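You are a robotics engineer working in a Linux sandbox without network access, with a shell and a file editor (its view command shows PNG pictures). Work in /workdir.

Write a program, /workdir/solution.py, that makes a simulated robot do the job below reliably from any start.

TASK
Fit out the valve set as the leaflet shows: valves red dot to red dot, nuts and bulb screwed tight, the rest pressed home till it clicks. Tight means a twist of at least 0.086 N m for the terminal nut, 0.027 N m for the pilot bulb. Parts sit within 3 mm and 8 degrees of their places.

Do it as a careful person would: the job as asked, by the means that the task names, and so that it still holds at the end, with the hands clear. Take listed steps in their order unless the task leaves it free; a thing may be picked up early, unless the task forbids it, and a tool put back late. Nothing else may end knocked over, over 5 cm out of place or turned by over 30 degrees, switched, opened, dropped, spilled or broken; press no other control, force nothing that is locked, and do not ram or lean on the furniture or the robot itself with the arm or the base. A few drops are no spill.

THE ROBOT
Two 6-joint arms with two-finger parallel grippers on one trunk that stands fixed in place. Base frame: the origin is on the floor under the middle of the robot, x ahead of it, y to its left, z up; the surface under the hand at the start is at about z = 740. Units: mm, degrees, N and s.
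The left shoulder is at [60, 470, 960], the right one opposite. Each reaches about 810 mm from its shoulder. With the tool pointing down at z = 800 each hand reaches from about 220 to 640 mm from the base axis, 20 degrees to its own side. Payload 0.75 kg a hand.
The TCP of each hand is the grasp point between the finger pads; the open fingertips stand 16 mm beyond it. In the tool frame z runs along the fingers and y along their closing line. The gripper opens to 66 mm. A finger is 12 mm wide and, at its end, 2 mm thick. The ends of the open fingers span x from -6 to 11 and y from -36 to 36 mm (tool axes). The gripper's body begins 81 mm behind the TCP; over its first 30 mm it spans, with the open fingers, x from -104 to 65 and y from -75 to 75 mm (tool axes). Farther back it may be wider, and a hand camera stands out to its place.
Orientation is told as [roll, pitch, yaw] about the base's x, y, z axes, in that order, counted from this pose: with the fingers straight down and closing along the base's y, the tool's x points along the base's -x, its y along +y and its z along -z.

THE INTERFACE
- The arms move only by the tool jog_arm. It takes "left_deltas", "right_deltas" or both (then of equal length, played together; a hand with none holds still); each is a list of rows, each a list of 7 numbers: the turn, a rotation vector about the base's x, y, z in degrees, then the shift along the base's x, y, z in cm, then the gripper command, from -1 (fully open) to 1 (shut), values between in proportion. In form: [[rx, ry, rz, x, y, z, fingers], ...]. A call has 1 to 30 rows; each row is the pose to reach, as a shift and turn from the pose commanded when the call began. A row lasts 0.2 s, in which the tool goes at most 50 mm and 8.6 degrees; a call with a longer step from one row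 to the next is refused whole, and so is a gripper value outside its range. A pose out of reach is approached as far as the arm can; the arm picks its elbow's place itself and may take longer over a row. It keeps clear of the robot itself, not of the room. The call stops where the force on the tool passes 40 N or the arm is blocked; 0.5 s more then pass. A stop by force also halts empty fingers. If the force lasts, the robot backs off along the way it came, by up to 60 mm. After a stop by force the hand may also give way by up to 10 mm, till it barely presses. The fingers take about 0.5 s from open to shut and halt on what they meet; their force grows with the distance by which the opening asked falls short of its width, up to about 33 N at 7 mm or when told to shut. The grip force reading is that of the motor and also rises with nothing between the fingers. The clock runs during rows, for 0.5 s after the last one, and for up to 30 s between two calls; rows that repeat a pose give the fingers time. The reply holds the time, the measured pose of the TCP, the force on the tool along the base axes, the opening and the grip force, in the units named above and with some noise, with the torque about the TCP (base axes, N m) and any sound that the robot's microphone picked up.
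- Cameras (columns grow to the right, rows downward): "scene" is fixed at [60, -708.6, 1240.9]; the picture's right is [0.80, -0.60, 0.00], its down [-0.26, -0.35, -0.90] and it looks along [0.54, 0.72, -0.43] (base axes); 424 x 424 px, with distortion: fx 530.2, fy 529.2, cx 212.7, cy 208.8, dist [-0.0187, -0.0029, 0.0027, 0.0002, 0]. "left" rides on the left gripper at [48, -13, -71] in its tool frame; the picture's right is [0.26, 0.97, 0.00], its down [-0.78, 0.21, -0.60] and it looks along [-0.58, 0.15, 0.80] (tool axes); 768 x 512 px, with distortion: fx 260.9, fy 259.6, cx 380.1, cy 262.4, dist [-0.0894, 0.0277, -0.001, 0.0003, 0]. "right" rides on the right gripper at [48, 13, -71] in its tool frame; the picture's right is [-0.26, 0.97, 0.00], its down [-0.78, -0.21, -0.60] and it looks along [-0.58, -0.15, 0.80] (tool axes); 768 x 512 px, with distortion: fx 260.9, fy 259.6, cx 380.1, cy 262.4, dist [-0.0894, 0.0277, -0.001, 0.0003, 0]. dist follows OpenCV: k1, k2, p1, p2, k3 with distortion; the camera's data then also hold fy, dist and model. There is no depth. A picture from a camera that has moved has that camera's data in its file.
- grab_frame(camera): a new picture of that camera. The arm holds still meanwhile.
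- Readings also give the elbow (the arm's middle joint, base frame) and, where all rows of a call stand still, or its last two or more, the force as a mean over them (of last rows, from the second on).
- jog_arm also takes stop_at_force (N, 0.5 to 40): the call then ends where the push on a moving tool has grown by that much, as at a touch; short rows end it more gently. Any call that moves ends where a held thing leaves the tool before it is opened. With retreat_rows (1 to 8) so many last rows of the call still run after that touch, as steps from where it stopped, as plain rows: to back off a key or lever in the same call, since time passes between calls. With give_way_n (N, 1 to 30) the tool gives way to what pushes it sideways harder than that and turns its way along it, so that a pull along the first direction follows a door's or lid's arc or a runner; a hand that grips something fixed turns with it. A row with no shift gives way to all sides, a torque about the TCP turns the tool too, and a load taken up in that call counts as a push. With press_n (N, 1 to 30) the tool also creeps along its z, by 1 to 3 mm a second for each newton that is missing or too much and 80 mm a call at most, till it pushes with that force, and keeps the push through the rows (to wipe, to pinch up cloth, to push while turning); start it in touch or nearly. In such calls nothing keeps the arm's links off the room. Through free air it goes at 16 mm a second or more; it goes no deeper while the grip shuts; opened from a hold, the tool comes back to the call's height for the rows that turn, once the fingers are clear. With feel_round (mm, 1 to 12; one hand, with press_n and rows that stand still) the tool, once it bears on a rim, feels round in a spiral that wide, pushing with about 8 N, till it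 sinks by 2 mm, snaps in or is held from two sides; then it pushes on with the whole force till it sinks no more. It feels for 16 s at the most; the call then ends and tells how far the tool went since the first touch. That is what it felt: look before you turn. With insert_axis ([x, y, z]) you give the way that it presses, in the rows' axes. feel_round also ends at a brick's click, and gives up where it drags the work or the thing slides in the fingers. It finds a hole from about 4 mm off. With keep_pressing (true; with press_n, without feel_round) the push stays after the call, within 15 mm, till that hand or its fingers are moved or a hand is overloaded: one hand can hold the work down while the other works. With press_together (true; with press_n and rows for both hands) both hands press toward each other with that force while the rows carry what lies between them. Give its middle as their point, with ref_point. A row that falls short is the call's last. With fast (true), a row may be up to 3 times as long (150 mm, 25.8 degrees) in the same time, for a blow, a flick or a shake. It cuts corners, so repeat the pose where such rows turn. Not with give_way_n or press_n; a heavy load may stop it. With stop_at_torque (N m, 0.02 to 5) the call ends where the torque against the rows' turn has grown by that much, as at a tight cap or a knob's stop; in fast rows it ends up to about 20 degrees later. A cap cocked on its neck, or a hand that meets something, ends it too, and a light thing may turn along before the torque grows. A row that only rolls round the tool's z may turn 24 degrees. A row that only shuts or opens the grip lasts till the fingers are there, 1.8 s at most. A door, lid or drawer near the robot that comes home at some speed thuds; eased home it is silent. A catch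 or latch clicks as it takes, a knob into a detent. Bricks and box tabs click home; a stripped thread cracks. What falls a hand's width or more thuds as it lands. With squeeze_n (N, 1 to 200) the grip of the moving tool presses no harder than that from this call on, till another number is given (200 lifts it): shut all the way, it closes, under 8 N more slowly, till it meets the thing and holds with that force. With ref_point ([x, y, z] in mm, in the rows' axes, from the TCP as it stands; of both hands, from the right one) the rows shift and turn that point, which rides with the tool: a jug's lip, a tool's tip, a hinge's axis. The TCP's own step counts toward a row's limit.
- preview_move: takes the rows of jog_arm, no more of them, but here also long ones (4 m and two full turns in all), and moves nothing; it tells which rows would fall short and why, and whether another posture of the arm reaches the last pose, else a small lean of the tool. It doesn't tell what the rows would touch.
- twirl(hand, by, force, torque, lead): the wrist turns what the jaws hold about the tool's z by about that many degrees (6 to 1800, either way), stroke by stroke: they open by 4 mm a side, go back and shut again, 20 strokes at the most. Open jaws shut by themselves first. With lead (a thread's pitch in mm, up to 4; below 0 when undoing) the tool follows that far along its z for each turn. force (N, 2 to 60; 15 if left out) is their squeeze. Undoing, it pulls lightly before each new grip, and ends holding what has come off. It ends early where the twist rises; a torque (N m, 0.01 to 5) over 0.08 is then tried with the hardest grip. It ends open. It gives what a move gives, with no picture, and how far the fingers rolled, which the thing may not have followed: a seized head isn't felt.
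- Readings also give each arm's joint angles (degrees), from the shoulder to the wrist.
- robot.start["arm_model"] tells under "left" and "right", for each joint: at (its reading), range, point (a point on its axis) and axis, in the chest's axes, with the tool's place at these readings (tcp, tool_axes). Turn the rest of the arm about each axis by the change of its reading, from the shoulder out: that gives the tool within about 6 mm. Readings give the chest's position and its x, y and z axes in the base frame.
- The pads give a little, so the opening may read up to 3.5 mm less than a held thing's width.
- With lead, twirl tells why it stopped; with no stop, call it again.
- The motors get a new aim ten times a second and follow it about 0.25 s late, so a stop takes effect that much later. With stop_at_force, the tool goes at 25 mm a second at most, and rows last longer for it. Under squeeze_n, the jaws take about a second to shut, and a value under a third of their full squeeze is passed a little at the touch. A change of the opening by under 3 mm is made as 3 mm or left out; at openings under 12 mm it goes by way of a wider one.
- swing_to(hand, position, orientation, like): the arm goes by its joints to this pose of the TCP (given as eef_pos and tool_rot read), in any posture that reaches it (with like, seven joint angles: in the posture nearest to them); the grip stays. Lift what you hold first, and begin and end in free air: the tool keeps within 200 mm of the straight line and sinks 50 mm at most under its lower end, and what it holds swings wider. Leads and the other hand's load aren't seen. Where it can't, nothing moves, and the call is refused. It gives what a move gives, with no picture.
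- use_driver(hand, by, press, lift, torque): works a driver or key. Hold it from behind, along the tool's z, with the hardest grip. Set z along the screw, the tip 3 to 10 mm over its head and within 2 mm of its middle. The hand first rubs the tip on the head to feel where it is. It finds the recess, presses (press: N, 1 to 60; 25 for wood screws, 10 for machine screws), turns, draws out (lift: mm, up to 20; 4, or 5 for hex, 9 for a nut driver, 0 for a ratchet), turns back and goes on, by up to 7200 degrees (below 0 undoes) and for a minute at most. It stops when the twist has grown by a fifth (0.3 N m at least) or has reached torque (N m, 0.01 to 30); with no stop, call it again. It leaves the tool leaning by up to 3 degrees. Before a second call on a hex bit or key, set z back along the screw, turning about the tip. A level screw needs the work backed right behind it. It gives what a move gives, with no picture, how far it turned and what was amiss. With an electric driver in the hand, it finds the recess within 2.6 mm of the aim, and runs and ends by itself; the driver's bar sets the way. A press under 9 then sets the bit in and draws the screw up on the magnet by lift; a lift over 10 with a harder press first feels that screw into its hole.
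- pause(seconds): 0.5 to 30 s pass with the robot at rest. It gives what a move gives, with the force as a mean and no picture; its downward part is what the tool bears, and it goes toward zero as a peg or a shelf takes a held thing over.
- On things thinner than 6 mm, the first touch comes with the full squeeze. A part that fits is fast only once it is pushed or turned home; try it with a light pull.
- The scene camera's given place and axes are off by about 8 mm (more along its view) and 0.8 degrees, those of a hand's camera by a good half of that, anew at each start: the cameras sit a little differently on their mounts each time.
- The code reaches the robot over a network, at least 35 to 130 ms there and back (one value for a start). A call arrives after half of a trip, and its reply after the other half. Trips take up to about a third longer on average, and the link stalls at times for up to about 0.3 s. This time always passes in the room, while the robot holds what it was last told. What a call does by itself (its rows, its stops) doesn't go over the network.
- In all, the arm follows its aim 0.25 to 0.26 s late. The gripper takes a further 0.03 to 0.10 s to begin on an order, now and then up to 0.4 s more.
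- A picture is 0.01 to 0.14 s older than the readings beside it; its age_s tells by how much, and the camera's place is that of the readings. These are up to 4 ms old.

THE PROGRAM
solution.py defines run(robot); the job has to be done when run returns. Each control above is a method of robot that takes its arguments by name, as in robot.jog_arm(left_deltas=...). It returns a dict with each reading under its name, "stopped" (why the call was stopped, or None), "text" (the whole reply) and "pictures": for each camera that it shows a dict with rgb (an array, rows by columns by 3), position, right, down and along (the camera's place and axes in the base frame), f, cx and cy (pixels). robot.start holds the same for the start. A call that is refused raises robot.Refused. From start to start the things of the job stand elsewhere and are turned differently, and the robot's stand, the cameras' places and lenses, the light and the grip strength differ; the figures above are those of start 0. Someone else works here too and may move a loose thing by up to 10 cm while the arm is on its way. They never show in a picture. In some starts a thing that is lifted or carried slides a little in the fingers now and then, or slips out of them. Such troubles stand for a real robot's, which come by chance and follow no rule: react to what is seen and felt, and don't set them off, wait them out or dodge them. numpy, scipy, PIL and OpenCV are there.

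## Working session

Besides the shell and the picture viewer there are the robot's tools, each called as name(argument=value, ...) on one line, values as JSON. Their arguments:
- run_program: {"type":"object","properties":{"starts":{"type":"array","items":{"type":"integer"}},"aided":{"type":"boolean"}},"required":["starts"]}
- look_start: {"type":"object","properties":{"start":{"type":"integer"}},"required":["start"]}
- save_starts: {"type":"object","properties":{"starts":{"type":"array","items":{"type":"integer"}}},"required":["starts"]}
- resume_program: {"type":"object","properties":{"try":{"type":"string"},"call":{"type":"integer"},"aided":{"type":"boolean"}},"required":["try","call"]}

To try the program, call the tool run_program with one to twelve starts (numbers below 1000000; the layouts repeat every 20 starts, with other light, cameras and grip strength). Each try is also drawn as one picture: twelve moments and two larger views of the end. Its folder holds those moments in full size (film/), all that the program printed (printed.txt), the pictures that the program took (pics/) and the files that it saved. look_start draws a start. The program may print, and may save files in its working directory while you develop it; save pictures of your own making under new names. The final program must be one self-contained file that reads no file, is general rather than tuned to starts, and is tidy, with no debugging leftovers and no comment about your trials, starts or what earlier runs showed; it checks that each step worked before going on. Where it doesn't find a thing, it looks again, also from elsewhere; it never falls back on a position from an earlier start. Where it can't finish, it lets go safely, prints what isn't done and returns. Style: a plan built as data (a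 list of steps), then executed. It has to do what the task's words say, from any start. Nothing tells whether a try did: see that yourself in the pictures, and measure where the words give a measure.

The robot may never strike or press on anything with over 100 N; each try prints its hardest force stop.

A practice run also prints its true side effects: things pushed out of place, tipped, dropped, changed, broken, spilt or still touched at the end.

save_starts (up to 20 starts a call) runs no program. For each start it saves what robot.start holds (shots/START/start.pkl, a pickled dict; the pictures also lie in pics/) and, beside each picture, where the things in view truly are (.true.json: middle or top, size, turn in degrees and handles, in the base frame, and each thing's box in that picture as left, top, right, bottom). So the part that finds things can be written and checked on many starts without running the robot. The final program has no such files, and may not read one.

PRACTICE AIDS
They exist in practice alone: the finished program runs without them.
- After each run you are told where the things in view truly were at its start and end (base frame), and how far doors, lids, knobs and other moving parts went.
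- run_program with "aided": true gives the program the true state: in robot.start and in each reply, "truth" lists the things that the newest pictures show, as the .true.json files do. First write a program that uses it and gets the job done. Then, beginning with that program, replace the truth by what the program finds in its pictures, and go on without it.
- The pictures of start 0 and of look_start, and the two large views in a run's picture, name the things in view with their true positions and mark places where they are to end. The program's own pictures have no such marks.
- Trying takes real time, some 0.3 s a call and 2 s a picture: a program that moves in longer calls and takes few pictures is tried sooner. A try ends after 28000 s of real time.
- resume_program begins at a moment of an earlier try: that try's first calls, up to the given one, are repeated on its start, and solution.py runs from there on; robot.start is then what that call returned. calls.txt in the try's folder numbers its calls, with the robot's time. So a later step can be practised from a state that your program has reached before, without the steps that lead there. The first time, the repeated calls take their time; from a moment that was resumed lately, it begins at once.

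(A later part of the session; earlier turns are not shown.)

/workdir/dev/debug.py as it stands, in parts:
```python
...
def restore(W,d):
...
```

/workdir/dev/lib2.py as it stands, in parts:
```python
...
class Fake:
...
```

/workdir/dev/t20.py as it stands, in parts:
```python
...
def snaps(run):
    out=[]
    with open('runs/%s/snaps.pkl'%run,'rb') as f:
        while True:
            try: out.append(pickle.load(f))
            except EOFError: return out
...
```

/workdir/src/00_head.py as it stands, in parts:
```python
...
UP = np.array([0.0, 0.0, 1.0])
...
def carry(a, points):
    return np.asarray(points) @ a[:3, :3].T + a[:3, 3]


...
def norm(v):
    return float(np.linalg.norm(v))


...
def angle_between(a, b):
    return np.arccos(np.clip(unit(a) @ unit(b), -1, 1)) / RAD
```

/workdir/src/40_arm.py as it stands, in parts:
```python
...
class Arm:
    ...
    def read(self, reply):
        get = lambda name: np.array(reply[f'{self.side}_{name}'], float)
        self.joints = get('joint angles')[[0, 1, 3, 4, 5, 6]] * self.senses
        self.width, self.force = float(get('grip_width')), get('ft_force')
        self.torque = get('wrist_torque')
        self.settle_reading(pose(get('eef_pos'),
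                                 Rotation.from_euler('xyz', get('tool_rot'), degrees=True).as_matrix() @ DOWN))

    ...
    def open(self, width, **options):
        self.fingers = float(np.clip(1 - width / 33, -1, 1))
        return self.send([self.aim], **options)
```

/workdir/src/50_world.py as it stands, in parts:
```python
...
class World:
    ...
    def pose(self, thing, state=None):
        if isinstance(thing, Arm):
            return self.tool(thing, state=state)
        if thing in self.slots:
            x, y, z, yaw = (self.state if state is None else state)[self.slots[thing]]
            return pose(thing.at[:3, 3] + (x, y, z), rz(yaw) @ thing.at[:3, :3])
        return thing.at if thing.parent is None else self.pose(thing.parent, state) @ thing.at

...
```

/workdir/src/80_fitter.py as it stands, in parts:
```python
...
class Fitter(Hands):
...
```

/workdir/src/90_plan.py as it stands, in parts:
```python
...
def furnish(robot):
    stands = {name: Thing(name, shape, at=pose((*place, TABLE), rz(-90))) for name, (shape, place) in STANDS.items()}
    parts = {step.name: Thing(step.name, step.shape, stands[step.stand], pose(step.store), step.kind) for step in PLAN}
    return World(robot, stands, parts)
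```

```bash
cd /workdir; for s in 22 28 37; do echo == $s; grep -E "=====|CONTACT|TRUTH|SEATED" runs/015_start$s/log.txt | grep -v "valve set" | sed -E 's/ +/ /g; s/read.*partfit//; s/F \[.*//; s/TRUTH//; s/\.0//g' | awk '/CONTACT|SEATED|=====/{printf "\n%s",$0; next} {printf " |%s",$0}' | sed -E 's/\[[0-9]+\] //g; s/terminal nut|copper strap|pilot bulb//g' | cut -c1-250; done
```

```text
== 22

 ===== 
 CONTACT peck (2.5, 0)  [1.3 37 74] [ 2.59 -0.96] 
 CONTACT felt  [-2.12 0.59 3.37] [-107 -0.32] 
 CONTACT peck (0, -2.5)  [-0.12 -1.35 7.47] [0.41 1.54] 
 CONTACT felt  [ 0.65 1.72 -1.49] [ 6.76 -0.24] 
 CONTACT peck (0, 0)  [-0.79 1.59 4.5 ] [-0.93 08] 
 SEATED 0.49 [ 0.99 07 -4.46 1.81 2.15 01]
 =====  |   [535, -327, 787] [62, 16, 9] -860 0 [783, 792] |   [434, -198, 831] [62, 16, 9] -960 3 [825, 837]
 CONTACT peck (2.5, 0)  [38 1.16 8.38] [-0.24 -0.4 ]  |   [434, -199, 821] [62, 16, 9] -960 3 [815, 827]
 CONTACT felt  [24.32 -0.87 -0.21] [1.9 1.15]  |   [429, -221, 813] [62, 16, 9] -960 2 [808, 818] |   [434, -197, 832] [62, 16, 9] -960 1 [827, 837]
 CONTACT peck (0, -2.5)  [ 1.49 -1.28 10.78] [-1.72 -0.17]  |   [432, -196, 821] [62, 16, 9] -960 4 [815, 828]
 CONTACT felt  [-2.26 0.74 -3.23] [46 0.92]  |   [433, -194, 809] [62, 16, 9] -970 0 [804, 813] |   [432, -195, 831] [62, 16, 9] -970 1 [826, 836]
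 CONTACT peck (0, 0)  [-0.99 0.88 19] [-0.77 -0.25]  |   [434, -194, 813] [62, 16, 9] -950 2 [807, 819]
 SEATED 0.65 [ 0.6 08 -0.35 -0.23 0.12 -0.61] |   [433, -194, 809] [62, 16, 9] -960 0 [804, 813]
 ===== left nut |   [454, -328, 782] [19, 19, 11] -860 0 [776, 787] |   [436, -172, 829] [19, 19, 11] 150 1 [823, 835]
 CONTACT peck (2.5, 0)  [3.33 2.37 8. ] [-02 -0.72]  |   [438, -175, 821] [19, 19, 11] 150 1 [815, 826]
 CONTACT felt  [4.45 1.63 5.72] [6.14 24]  |   [437, -178, 820] [19, 19, 11] 160 10 [812, 827] |   [438, -173, 830] [19, 19, 11] 150 10 [823, 838]
 CONTACT peck (0, -2.5)  [-0.68 0.33 2.65] [-0.25 -0.87]  |   [435, -171, 816] [19, 19, 11] 150 0 [811, 822] |   [435, -171, 828] [19, 19, 11] 140 1 [823, 834]
 CONTACT peck (0, 0)  [-0.86 3.43 7.39] [-0.43 -0.49]  |   [436, -172, 820] [19, 19, 11] 140 2 [814, 827]
 CONTACT felt  [-0.65 0.15 2.54] [ 0.1 -0.14]  |   [433, -172, 816] [19, 19, 11] 150 0 [811, 822]
 SEATED 0.58 [-0.42 0.19 42 0.84 1.14 -0. ] |   [433, -172, 816] [19, 19, 11] 150 0 [811, 822]
 ===== right nut |   [433, -172, 816] [19, 19, 11] 150 0 [811, 822] |   [433, -172, 816] [19, 19, 11] 150 0 [811, 822]
 CONTACT peck (2.5, 0)  [3.12 3.11 89] [-0.16 -0.52]  |   [433, -172, 816] [19, 19, 11] 150 0 [811, 822]
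 CONTACT felt  [3.84 1.35 6.15] [4.87 3.15]  |   [433, -172, 816] [19, 19, 11] 150 0 [811, 822] |   [433, -172, 816] [19, 19, 11] 150 0 [811, 822]
 CONTACT peck (0, -2.5)  [-0.61 -04 3.82] [ 0.5 -0.21]  |   [433, -172, 816] [19, 19, 11] 150 0 [811, 822] |   [431, -171, 816] [19, 19, 11] 140 0 [811, 822]
 CONTACT peck (0, 0)  [08 3.79 7.95] [2.93 1.17]  |   [431, -171, 816] [19, 19, 11] 140 0 [811, 822]
 CONTACT felt  [03 0.16 4.25] [-1.7 -1.13]  |   [432, -171, 816] [19, 19, 11] 140 0 [811, 822]
 SEATED 0.76 [-0.28 03 4.24 0.97 -0.6 -0. ] |   [432, -171, 816] [19, 19, 11] 140 0 [811, 822]
== 28

 ===== 
 CONTACT peck (2.5, 0)  [ 21 -0.5 6.78] [ 1.45 -0.22] 
 CONTACT felt  [-1.41 0.32 0.47] [-11 -06] 
 CONTACT peck (0, -2.5)  [-1.1 -1.19 6.19] [-0.18 -0.68] 
 CONTACT peck (0, 0)  [-0.99 -0.22 0.78] [1.47 06] 
 SEATED 0.67 [-0.65 -0. 0.58 0.57 -1.58 0. ]
 =====  |   [493, -222, 788] [62, 16, 9] -920 0 [784, 793] |   [471, -97, 828] [62, 16, 9] -950 2 [823, 834]
 CONTACT peck (2.5, 0)  [ 3.53 1.12 10.51] [ 0.54 -0.16]  |   [472, -100, 820] [62, 16, 9] -950 2 [815, 825]
 CONTACT felt  [ 2.47 -0.55 94] [1.72 0.46]  |   [471, -99, 820] [62, 16, 9] -970 1 [815, 824] |   [470, -96, 830] [62, 16, 9] -960 1 [825, 835]
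 CONTACT peck (0, -2.5)  [ 0.57 -3.3 10.72] [-1. 0.2]  |   [468, -96, 821] [62, 16, 9] -950 2 [815, 826]
 CONTACT felt  [-2.39 0.14 -2.56] [1.36 0.64]  |   [471, -95, 809] [62, 16, 9] -950 0 [804, 813] |   [471, -97, 830] [62, 16, 9] -950 1 [825, 835]
 CONTACT peck (0, 0)  [-0.5 -0.2 7.23] [-2.19 -0.16]  |   [471, -95, 817] [62, 16, 9] -960 3 [811, 823]
 CONTACT felt  [-0.65 0.83 -1.73] [ 0.64 -0.46]  |   [472, -96, 809] [62, 16, 9] -940 0 [804, 813]
 SEATED 0.61 [ 0.15 -0.24 -0.55 0.12 0.42 -0.23] |   [471, -96, 809] [62, 16, 9] -950 0 [804, 813]
 ===== left nut |   [413, -215, 781] [19, 19, 11] -930 1 [776, 787] |   [474, -73, 831] [19, 19, 11] -80 1 [826, 837]
 CONTACT peck (2.5, 0)  [ 2.4 -18 7.98] [ 0. -0.13]  |   [472, -76, 821] [19, 19, 11] -80 1 [815, 826]
 CONTACT felt  [-1. -02 3.97] [ 0.56 -0.34]  |   [474, -72, 816] [19, 19, 11] -80 0 [811, 822] |   [473, -74, 830] [19, 19, 11] -80 2 [824, 836]
 CONTACT peck (0, -2.5)  [-0.75 -2.86 7.76] [ 0.19 -0.53]  |   [469, -74, 821] [19, 19, 11] -80 1 [815, 826]
 CONTACT felt  [-5.41 -2.5 3.17] [6.15 21]  |   [470, -72, 817] [19, 19, 11] -50 28 [806, 828] |   [471, -77, 831] [19, 19, 11] -50 29 [820, 842]
 CONTACT peck (0, 0)  [-1.23 -0.5 4.95] [0.37 0.25]  |   [469, -76, 816] [19, 19, 11] -90 0 [811, 822]
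 SEATED 0.67 [-0.28 -0.18 4.87 0.38 0.41 0. ] |   [469, -76, 816] [19, 19, 11] -90 0 [811, 822]
 ===== right nut |   [469, -76, 816] [19, 19, 11] -90 0 [811, 822] |   [469, -76, 816] [19, 19, 11] -90 0 [811, 822]
 CONTACT peck (2.5, 0)  [ 3.79 -0.31 9.22] [-04 03]  |   [469, -76, 816] [19, 19, 11] -90 0 [811, 822]
 CONTACT felt  [ 04 -0.38 4.88] [-0.7 0.98]  |   [469, -76, 816] [19, 19, 11] -90 0 [811, 822] |   [469, -76, 816] [19, 19, 11] -90 0 [811, 822]
 CONTACT peck (0, -2.5)  [ 0.43 -2.67 8.59] [ 06 -0.11]  |   [469, -76, 816] [19, 19, 11] -90 0 [811, 822]
 CONTACT felt  [-0.19 -0.31 4.81] [0.4 0.19]  |   [468, -76, 816] [19, 19, 11] -90 0 [811, 822] |   [466, -77, 816] [19, 19, 11] -100 0 [811, 822]
 CONTACT peck (0, 0)  [-0.1 -0.27 4.79] [-0.41 -0.4 ]  |   [466, -77, 816] [19, 19, 11] -100 0 [811, 822]
 SEATED 0.76 [ 01 -0.72 4.74 -0.61 -0.3 -0. ] |   [466, -77, 816] [19, 19, 11] -100 0 [811, 822]
== 37

 ===== 
 CONTACT peck (2.5, 0)  [2.95 2.3 7.24] [-1.28 0.49] 
 CONTACT felt  [-2.8 1.23 0.72] [-0.42 06] 
 CONTACT peck (0, -2.5)  [ 0.95 -3.65 6.79] [-2.77 0.55] 
 CONTACT felt  [-2.19 13 1.87] [ 3.49 -28] 
 CONTACT peck (0, 0)  [0.24 13 9.18] [-3.8 0.96] 
 CONTACT felt  [-3.24 0.79 -0.42] [-1.78 1.92] 
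 SEATED 0.58 [-14 06 0.66 09 -2.15 -0. ]
 =====  |   [558, -253, 786] [62, 16, 9] -800 0 [781, 790] |   [521, -113, 824] [62, 16, 9] -850 2 [818, 830]
 CONTACT peck (2.5, 0)  [2.62 1.24 8.65] [ 1.44 -0.77]  |   [522, -115, 820] [62, 16, 9] -860 2 [815, 825]
 CONTACT felt  [1.44 0.55 8.69] [ 1.53 -0.14]  |   [521, -113, 820] [62, 16, 9] -860 1 [815, 824] |   [521, -113, 830] [62, 16, 9] -860 1 [825, 835]
 CONTACT peck (0, -2.5)  [ 06 -2.27 9.29] [ 0.37 -0.33]  |   [518, -112, 820] [62, 16, 9] -860 2 [815, 826]
 CONTACT felt  [-3.27 0.8 -2.38] [ 1.62 -16]  |   [521, -109, 809] [62, 16, 9] -850 3 [804, 814] |   [521, -113, 831] [62, 16, 9] -850 3 [826, 836]
 CONTACT peck (0, 0)  [ 0.6 -0.76 9.62] [-0.72 -0.33]  |   [520, -112, 821] [62, 16, 9] -860 3 [815, 827]
 CONTACT felt  [-1.92 0.47 -1.24] [ 1.74 -0.24]  |   [521, -110, 810] [62, 16, 9] -860 1 [805, 815]
 SEATED 0.54 [-1.11 0.61 -1.97 -0.49 0.57 -0.9 ] |   [521, -110, 809] [62, 16, 9] -850 0 [804, 813]
 ===== left nut |   [476, -262, 782] [19, 19, 11] -800 0 [776, 788] |   [519, -88, 829] [19, 19, 11] 250 1 [824, 835]
 CONTACT peck (2.5, 0)  [ 3.14 -0.32 9.32] [-0.52 0.13]  |   [519, -90, 821] [19, 19, 11] 260 2 [815, 826]
 CONTACT felt  [-0.43 -0.43 5.78] [11.7 1.73]  |   [519, -88, 817] [19, 19, 11] 250 11 [809, 824] |   [516, -88, 826] [19, 19, 11] 210 4 [819, 832]
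 CONTACT peck (0, -2.5)  [-0.62 -1.43 82] [ 0.17 -0.73]  |   [518, -87, 820] [19, 19, 11] 220 1 [814, 825]
 CONTACT felt  [-1.47 0.29 4.4 ] [ 1.32 -1.12]  |   [519, -87, 816] [19, 19, 11] 200 0 [811, 822] |   [518, -90, 831] [19, 19, 11] 230 1 [826, 837]
 CONTACT peck (0, 0)  [-0.67 04 4.87] [ 17 -0.51]  |   [510, -88, 816] [19, 19, 11] 200 0 [811, 822]
 SEATED 0.76 [-0.31 -04 4.89 0.65 0.83 0. ] |   [510, -88, 816] [19, 19, 11] 200 0 [811, 822]
 ===== right nut |   [510, -88, 816] [19, 19, 11] 200 0 [811, 822] |   [510, -88, 816] [19, 19, 11] 200 0 [811, 822]
 CONTACT peck (2.5, 0)  [3.4 1.79 9.27] [0.88 03]  |   [510, -88, 816] [19, 19, 11] 200 0 [811, 822]
 CONTACT felt  [2.1 2.24 9.64] [1.26 1.28]  |   [510, -88, 816] [19, 19, 11] 200 0 [811, 822] |   [510, -88, 816] [19, 19, 11] 200 0 [811, 822]
 CONTACT peck (0, -2.5)  [-11 -3.63 8.95] [-0.15 05]  |   [510, -88, 816] [19, 19, 11] 200 0 [811, 822]
 CONTACT felt  [-0.38 -0.38 4.97] [0.91 0.82]  |   [510, -88, 816] [19, 19, 11] 200 0 [811, 822]
```

```bash
cd /workdir/dev; cat > t22.py <<'E'
from t21 import *
W=furnish(Fake()); F=Fitter(W)
for run in sys.argv[1:]:
    S=snaps(run); log=open('runs/%s/log.txt'%run).read(); T={}
    for m in re.findall(r'\[(\d+)\] TRUTH (copper strap|terminal nut) (\[[^\]]*\]) \[[^\]]*\] (\S+) (\S+) (\[[^\]]*\])',log): T.setdefault(int(m[0]),[]).append((m[1],np.array(eval(m[2])),float(m[4]),eval(m[5])))
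    print(run,'stand z',{k:round(float(W.pose(v)[2,3]-740),2) for k,v in (restore(W,S[-1]) or W.stands).items()})
    seen=set()
    for s in S[::-1]:
        if s['call'] in seen or s['call'] not in T or 'right' in s['part']: continue
        seen.add(s['call']); restore(W,s); part=W.parts[s['part']]; mid=part.kind.top/2*UP; est=carry(s['result'][1],mid); pri=carry(W.pose(part),mid)
        c=[t for t in T[s['call']] if t[0].split()[-1]==s['part'].split()[-1]]
        if not c: continue
        t=min(c,key=lambda t:norm(t[1]-est)); z=(t[1][2]*2+sum(t[3]))/4
        print(s['call'],s['part'],s['why'],'sup %.2f'%s['result'][0],'true z %.1f tilt %d'%(z,t[2]),'fit-true %.1f prior-true %.1f'%(est[2]-z,pri[2]-z),'xy',est[:2]-t[1][:2],'tilt %.0f'%angle_between(s['result'][1][:3,2],UP), 'casez %.2f'%(W.pose(F.case)[2,3]-740))
E
python t22.py 015_start22 015_start28 015_start37
```

```text
015_start22 stand z {'rack': 0.9, 'board': -0.93, 'case': -0.0}
150 left nut seen_seated sup 0.58 true z 816.2 tilt 0 fit-true -1.5 prior-true -5.6 xy [0.68 6.15] tilt 1 casez -0.01
145 left nut contact_look sup 0.37 true z 816.2 tilt 0 fit-true -2.3 prior-true -3.0 xy [0.29 6.73] tilt 0 casez -0.02
143 left nut contact_look sup 0.35 true z 820.2 tilt 2 fit-true -1.2 prior-true -0.5 xy [0.94 6.5 ] tilt 0 casez -0.02
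139 left nut look_at_held sup 0.32 true z 828.2 tilt 1 fit-true -0.7 prior-true -0.8 xy [0.35 5.89] tilt 2 casez -0.02
137 left nut contact_look sup 0.37 true z 816.2 tilt 0 fit-true -2.2 prior-true -2.3 xy [-0.36  5.75] tilt 1 casez -0.02
132 left nut look_at_held sup 0.52 true z 830.2 tilt 10 fit-true -2.7 prior-true -3.0 xy [-0.34  6.15] tilt 9 casez -0.02
128 left nut contact_look sup 0.43 true z 819.8 tilt 10 fit-true -2.2 prior-true -2.3 xy [-1.31  6.82] tilt 7 casez -0.04
126 left nut contact_look sup 0.62 true z 820.8 tilt 1 fit-true -1.6 prior-true -1.9 xy [-1.21  5.53] tilt 0 casez -0.04
122 left nut look_at_held sup 0.64 true z 829.0 tilt 1 fit-true -1.8 prior-true -1.7 xy [-1.08  6.17] tilt 1 casez -0.04
117 left nut look_at_held sup 0.45 true z 781.8 tilt 0 fit-true -1.7 prior-true -1.0 xy [1.48 5.21] tilt 1 casez -0.06
108 copper strap seen_seated sup 0.65 true z 808.8 tilt 0 fit-true -1.3 prior-true -1.0 xy [-0.38  4.39] tilt 0 casez -0.08
103 copper strap contact_look sup 0.56 true z 813.0 tilt 2 fit-true -4.2 prior-true -4.5 xy [-0.63  6.25] tilt 1 casez -0.08
97 copper strap look_at_held sup 0.50 true z 831.0 tilt 1 fit-true -4.6 prior-true -5.8 xy [0.04 6.19] tilt 3 casez -0.08
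93 copper strap contact_look sup 0.42 true z 808.8 tilt 0 fit-true -4.4 prior-true -5.7 xy [0.29 7.08] tilt 4 casez -0.09
91 copper strap contact_look sup 0.51 true z 821.2 tilt 4 fit-true -2.6 prior-true -4.9 xy [-0.76  5.88] tilt 2 casez -0.09
87 copper strap look_at_held sup 0.53 true z 832.0 tilt 1 fit-true -4.5 prior-true -5.6 xy [-0.13  7.49] tilt 4 casez -0.09
83 copper strap contact_look sup 0.50 true z 813.0 tilt 2 fit-true -4.6 prior-true -6.1 xy [0.56 7.16] tilt 2 casez -0.09
81 copper strap contact_look sup 0.52 true z 821.0 tilt 3 fit-true -4.6 prior-true -4.7 xy [-0.39  6.71] tilt 0 casez -0.09
77 copper strap look_at_held sup 0.51 true z 831.0 tilt 3 fit-true -4.8 prior-true -4.2 xy [-0.51  7.59] tilt 1 casez -0.09
71 copper strap look_at_held sup 0.61 true z 787.2 tilt 0 fit-true -3.0 prior-true -1.0 xy [1.36 7.42] tilt 2 casez -0.11
015_start28 stand z {'rack': 0.62, 'board': -0.49, 'case': -0.11}
151 left nut seen_seated sup 0.67 true z 816.2 tilt 0 fit-true -0.7 prior-true -5.6 xy [ 3.87 -0.96] tilt 1 casez -0.05
146 left nut contact_look sup 0.65 true z 816.2 tilt 0 fit-true -1.2 prior-true -1.2 xy [ 3.02 -1.72] tilt 0 casez -0.03
141 left nut look_at_held sup 0.69 true z 831.0 tilt 29 fit-true -1.4 prior-true -3.8 xy [3.19 0.02] tilt 29 casez -0.03
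137 left nut contact_look sup 0.37 true z 817.0 tilt 28 fit-true -3.0 prior-true -4.1 xy [1.84 0.45] tilt 7 casez -0.04
135 left nut contact_look sup 0.80 true z 820.8 tilt 1 fit-true -1.9 prior-true -2.1 xy [ 2.14 -1.39] tilt 0 casez -0.04
131 left nut look_at_held sup 0.82 true z 830.0 tilt 2 fit-true -2.0 prior-true -1.7 xy [ 2.36 -0.68] tilt 2 casez -0.04
127 left nut contact_look sup 0.78 true z 816.2 tilt 0 fit-true -1.5 prior-true -2.7 xy [ 1.27 -2.32] tilt 1 casez -0.04
125 left nut contact_look sup 0.80 true z 820.8 tilt 1 fit-true -1.8 prior-true -1.9 xy [ 1.92 -1.4 ] tilt 0 casez -0.04
121 left nut look_at_held sup 0.82 true z 831.2 tilt 1 fit-true -1.8 prior-true -1.7 xy [ 1.08 -1.3 ] tilt 0 casez -0.04
116 left nut look_at_held sup 0.75 true z 781.2 tilt 1 fit-true -0.5 prior-true -0.3 xy [ 1.63 -2.36] tilt 1 casez -0.07
104 copper strap seen_seated sup 0.61 true z 808.8 tilt 0 fit-true -1.5 prior-true -1.0 xy [ 1.85 -2.31] tilt 0 casez -0.08
99 copper strap contact_look sup 0.54 true z 808.8 tilt 0 fit-true -2.6 prior-true -5.0 xy [ 2.12 -1.81] tilt 1 casez -0.09
97 copper strap contact_look sup 0.54 true z 817.0 tilt 3 fit-true -1.8 prior-true -3.4 xy [ 2.1  -2.48] tilt 2 casez -0.09
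92 copper strap look_at_held sup 0.50 true z 830.0 tilt 1 fit-true -3.5 prior-true -4.6 xy [ 1.63 -1.1 ] tilt 4 casez -0.09
88 copper strap contact_look sup 0.52 true z 808.8 tilt 0 fit-true -3.3 prior-true -4.8 xy [ 2.61 -0.76] tilt 2 casez -0.09
86 copper strap contact_look sup 0.59 true z 820.8 tilt 2 fit-true -2.2 prior-true -4.0 xy [ 2.25 -2.22] tilt 1 casez -0.09
82 copper strap look_at_held sup 0.57 true z 830.0 tilt 1 fit-true -4.0 prior-true -4.4 xy [ 2.54 -0.6 ] tilt 3 casez -0.09
78 copper strap contact_look sup 0.58 true z 819.8 tilt 1 fit-true -2.9 prior-true -4.3 xy [ 1.8  -1.68] tilt 2 casez -0.09
76 copper strap contact_look sup 0.59 true z 820.0 tilt 2 fit-true -1.6 prior-true -1.4 xy [ 2.45 -1.76] tilt 1 casez -0.09
73 copper strap look_at_held sup 0.54 true z 828.2 tilt 2 fit-true -1.2 prior-true -1.6 xy [ 1.35 -2.04] tilt 1 casez -0.09
68 copper strap look_at_held sup 0.63 true z 788.2 tilt 0 fit-true -1.9 prior-true -1.3 xy [ 0.96 -2.23] tilt 2 casez -0.09
015_start37 stand z {'rack': 0.69, 'board': -0.19, 'case': -0.5}
156 left nut seen_seated sup 0.76 true z 816.2 tilt 0 fit-true -1.1 prior-true -6.0 xy [-5.03  3.76] tilt 1 casez -0.47
151 left nut contact_look sup 0.73 true z 816.2 tilt 0 fit-true -1.4 prior-true -1.8 xy [-4.8   3.46] tilt 1 casez -0.47
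146 left nut look_at_held sup 0.81 true z 831.2 tilt 1 fit-true -1.3 prior-true -3.6 xy [-5.3   4.56] tilt 2 casez -0.47
142 left nut contact_look sup 0.73 true z 816.2 tilt 0 fit-true -2.0 prior-true -4.5 xy [-5.34  4.15] tilt 2 casez -0.47
140 left nut contact_look sup 0.79 true z 819.8 tilt 1 fit-true -1.7 prior-true -1.9 xy [-5.76  3.46] tilt 1 casez -0.47
136 left nut look_at_held sup 0.81 true z 825.8 tilt 4 fit-true -1.5 prior-true -2.3 xy [-4.81  3.86] tilt 2 casez -0.47
132 left nut contact_look sup 0.69 true z 816.8 tilt 11 fit-true -0.9 prior-true -2.6 xy [-5.21  3.66] tilt 12 casez -0.47
130 left nut contact_look sup 0.72 true z 820.8 tilt 2 fit-true -1.4 prior-true -1.3 xy [-4.93  3.47] tilt 1 casez -0.47
127 left nut look_at_held sup 0.77 true z 829.2 tilt 1 fit-true -0.9 prior-true -1.0 xy [-5.3   3.22] tilt 0 casez -0.47
121 left nut look_at_held sup 0.80 true z 782.0 tilt 0 fit-true -1.2 prior-true -0.4 xy [-3.62  2.27] tilt 0 casez -0.45
109 copper strap seen_seated sup 0.54 true z 808.8 tilt 0 fit-true -3.3 prior-true -1.3 xy [-4.26  4.71] tilt 1 casez -0.44
104 copper strap contact_look sup 0.56 true z 810.0 tilt 1 fit-true -4.5 prior-true -4.8 xy [-4.29  5.32] tilt 2 casez -0.44
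102 copper strap contact_look sup 0.59 true z 821.0 tilt 3 fit-true -3.9 prior-true -4.5 xy [-4.31  4.84] tilt 1 casez -0.44
98 copper strap look_at_held sup 0.57 true z 831.0 tilt 3 fit-true -4.1 prior-true -4.9 xy [-4.48  5.47] tilt 4 casez -0.44
94 copper strap contact_look sup 0.67 true z 809.0 tilt 3 fit-true -4.6 prior-true -5.4 xy [-4.09  5.54] tilt 2 casez -0.44
92 copper strap contact_look sup 0.61 true z 820.2 tilt 2 fit-true -3.9 prior-true -4.7 xy [-3.86  5.11] tilt 0 casez -0.44
88 copper strap look_at_held sup 0.57 true z 830.0 tilt 1 fit-true -4.1 prior-true -3.9 xy [-3.53  5.42] tilt 3 casez -0.44
84 copper strap contact_look sup 0.60 true z 819.8 tilt 1 fit-true -3.3 prior-true -4.2 xy [-3.9  4.5] tilt 1 casez -0.45
82 copper strap contact_look sup 0.58 true z 820.0 tilt 2 fit-true -3.1 prior-true -3.1 xy [-3.93  5.3 ] tilt 1 casez -0.45
78 copper strap look_at_held sup 0.58 true z 824.0 tilt 2 fit-true -2.4 prior-true -2.0 xy [-3.83  5.14] tilt 0 casez -0.45
73 copper strap look_at_held sup 0.59 true z 785.8 tilt 0 fit-true -1.1 prior-true -1.5 xy [-5.49  3.63] tilt 1 casez -0.37
```

```bash
cd /workdir; ls runs/015_start28/pics | head; cat runs/015_start28/pics/*.true.json 2>/dev/null | grep -o '"name": "[^"]*"' | sort | uniq -c; cat shots/*/pics/*.true.json | grep -o '"name": "[^"]*"' | sort | uniq -c
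```

```text
000_left.json
000_left.png
000_right.json
000_right.png
000_scene.json
000_scene.png
002_left.json
002_left.png
004_right.json
004_right.png
     60 "name": "blue valve"
     60 "name": "copper strap"
     60 "name": "green coil"
     60 "name": "plug-in condenser"
     60 "name": "red coil"
     60 "name": "resistor cartridge"
    180 "name": "silvered valve"
    120 "name": "small knob"
     60 "name": "terminal nut"
    120 "name": "tuning wheel"
     60 "name": "valve set case"
     60 "name": "yellow coil"
```

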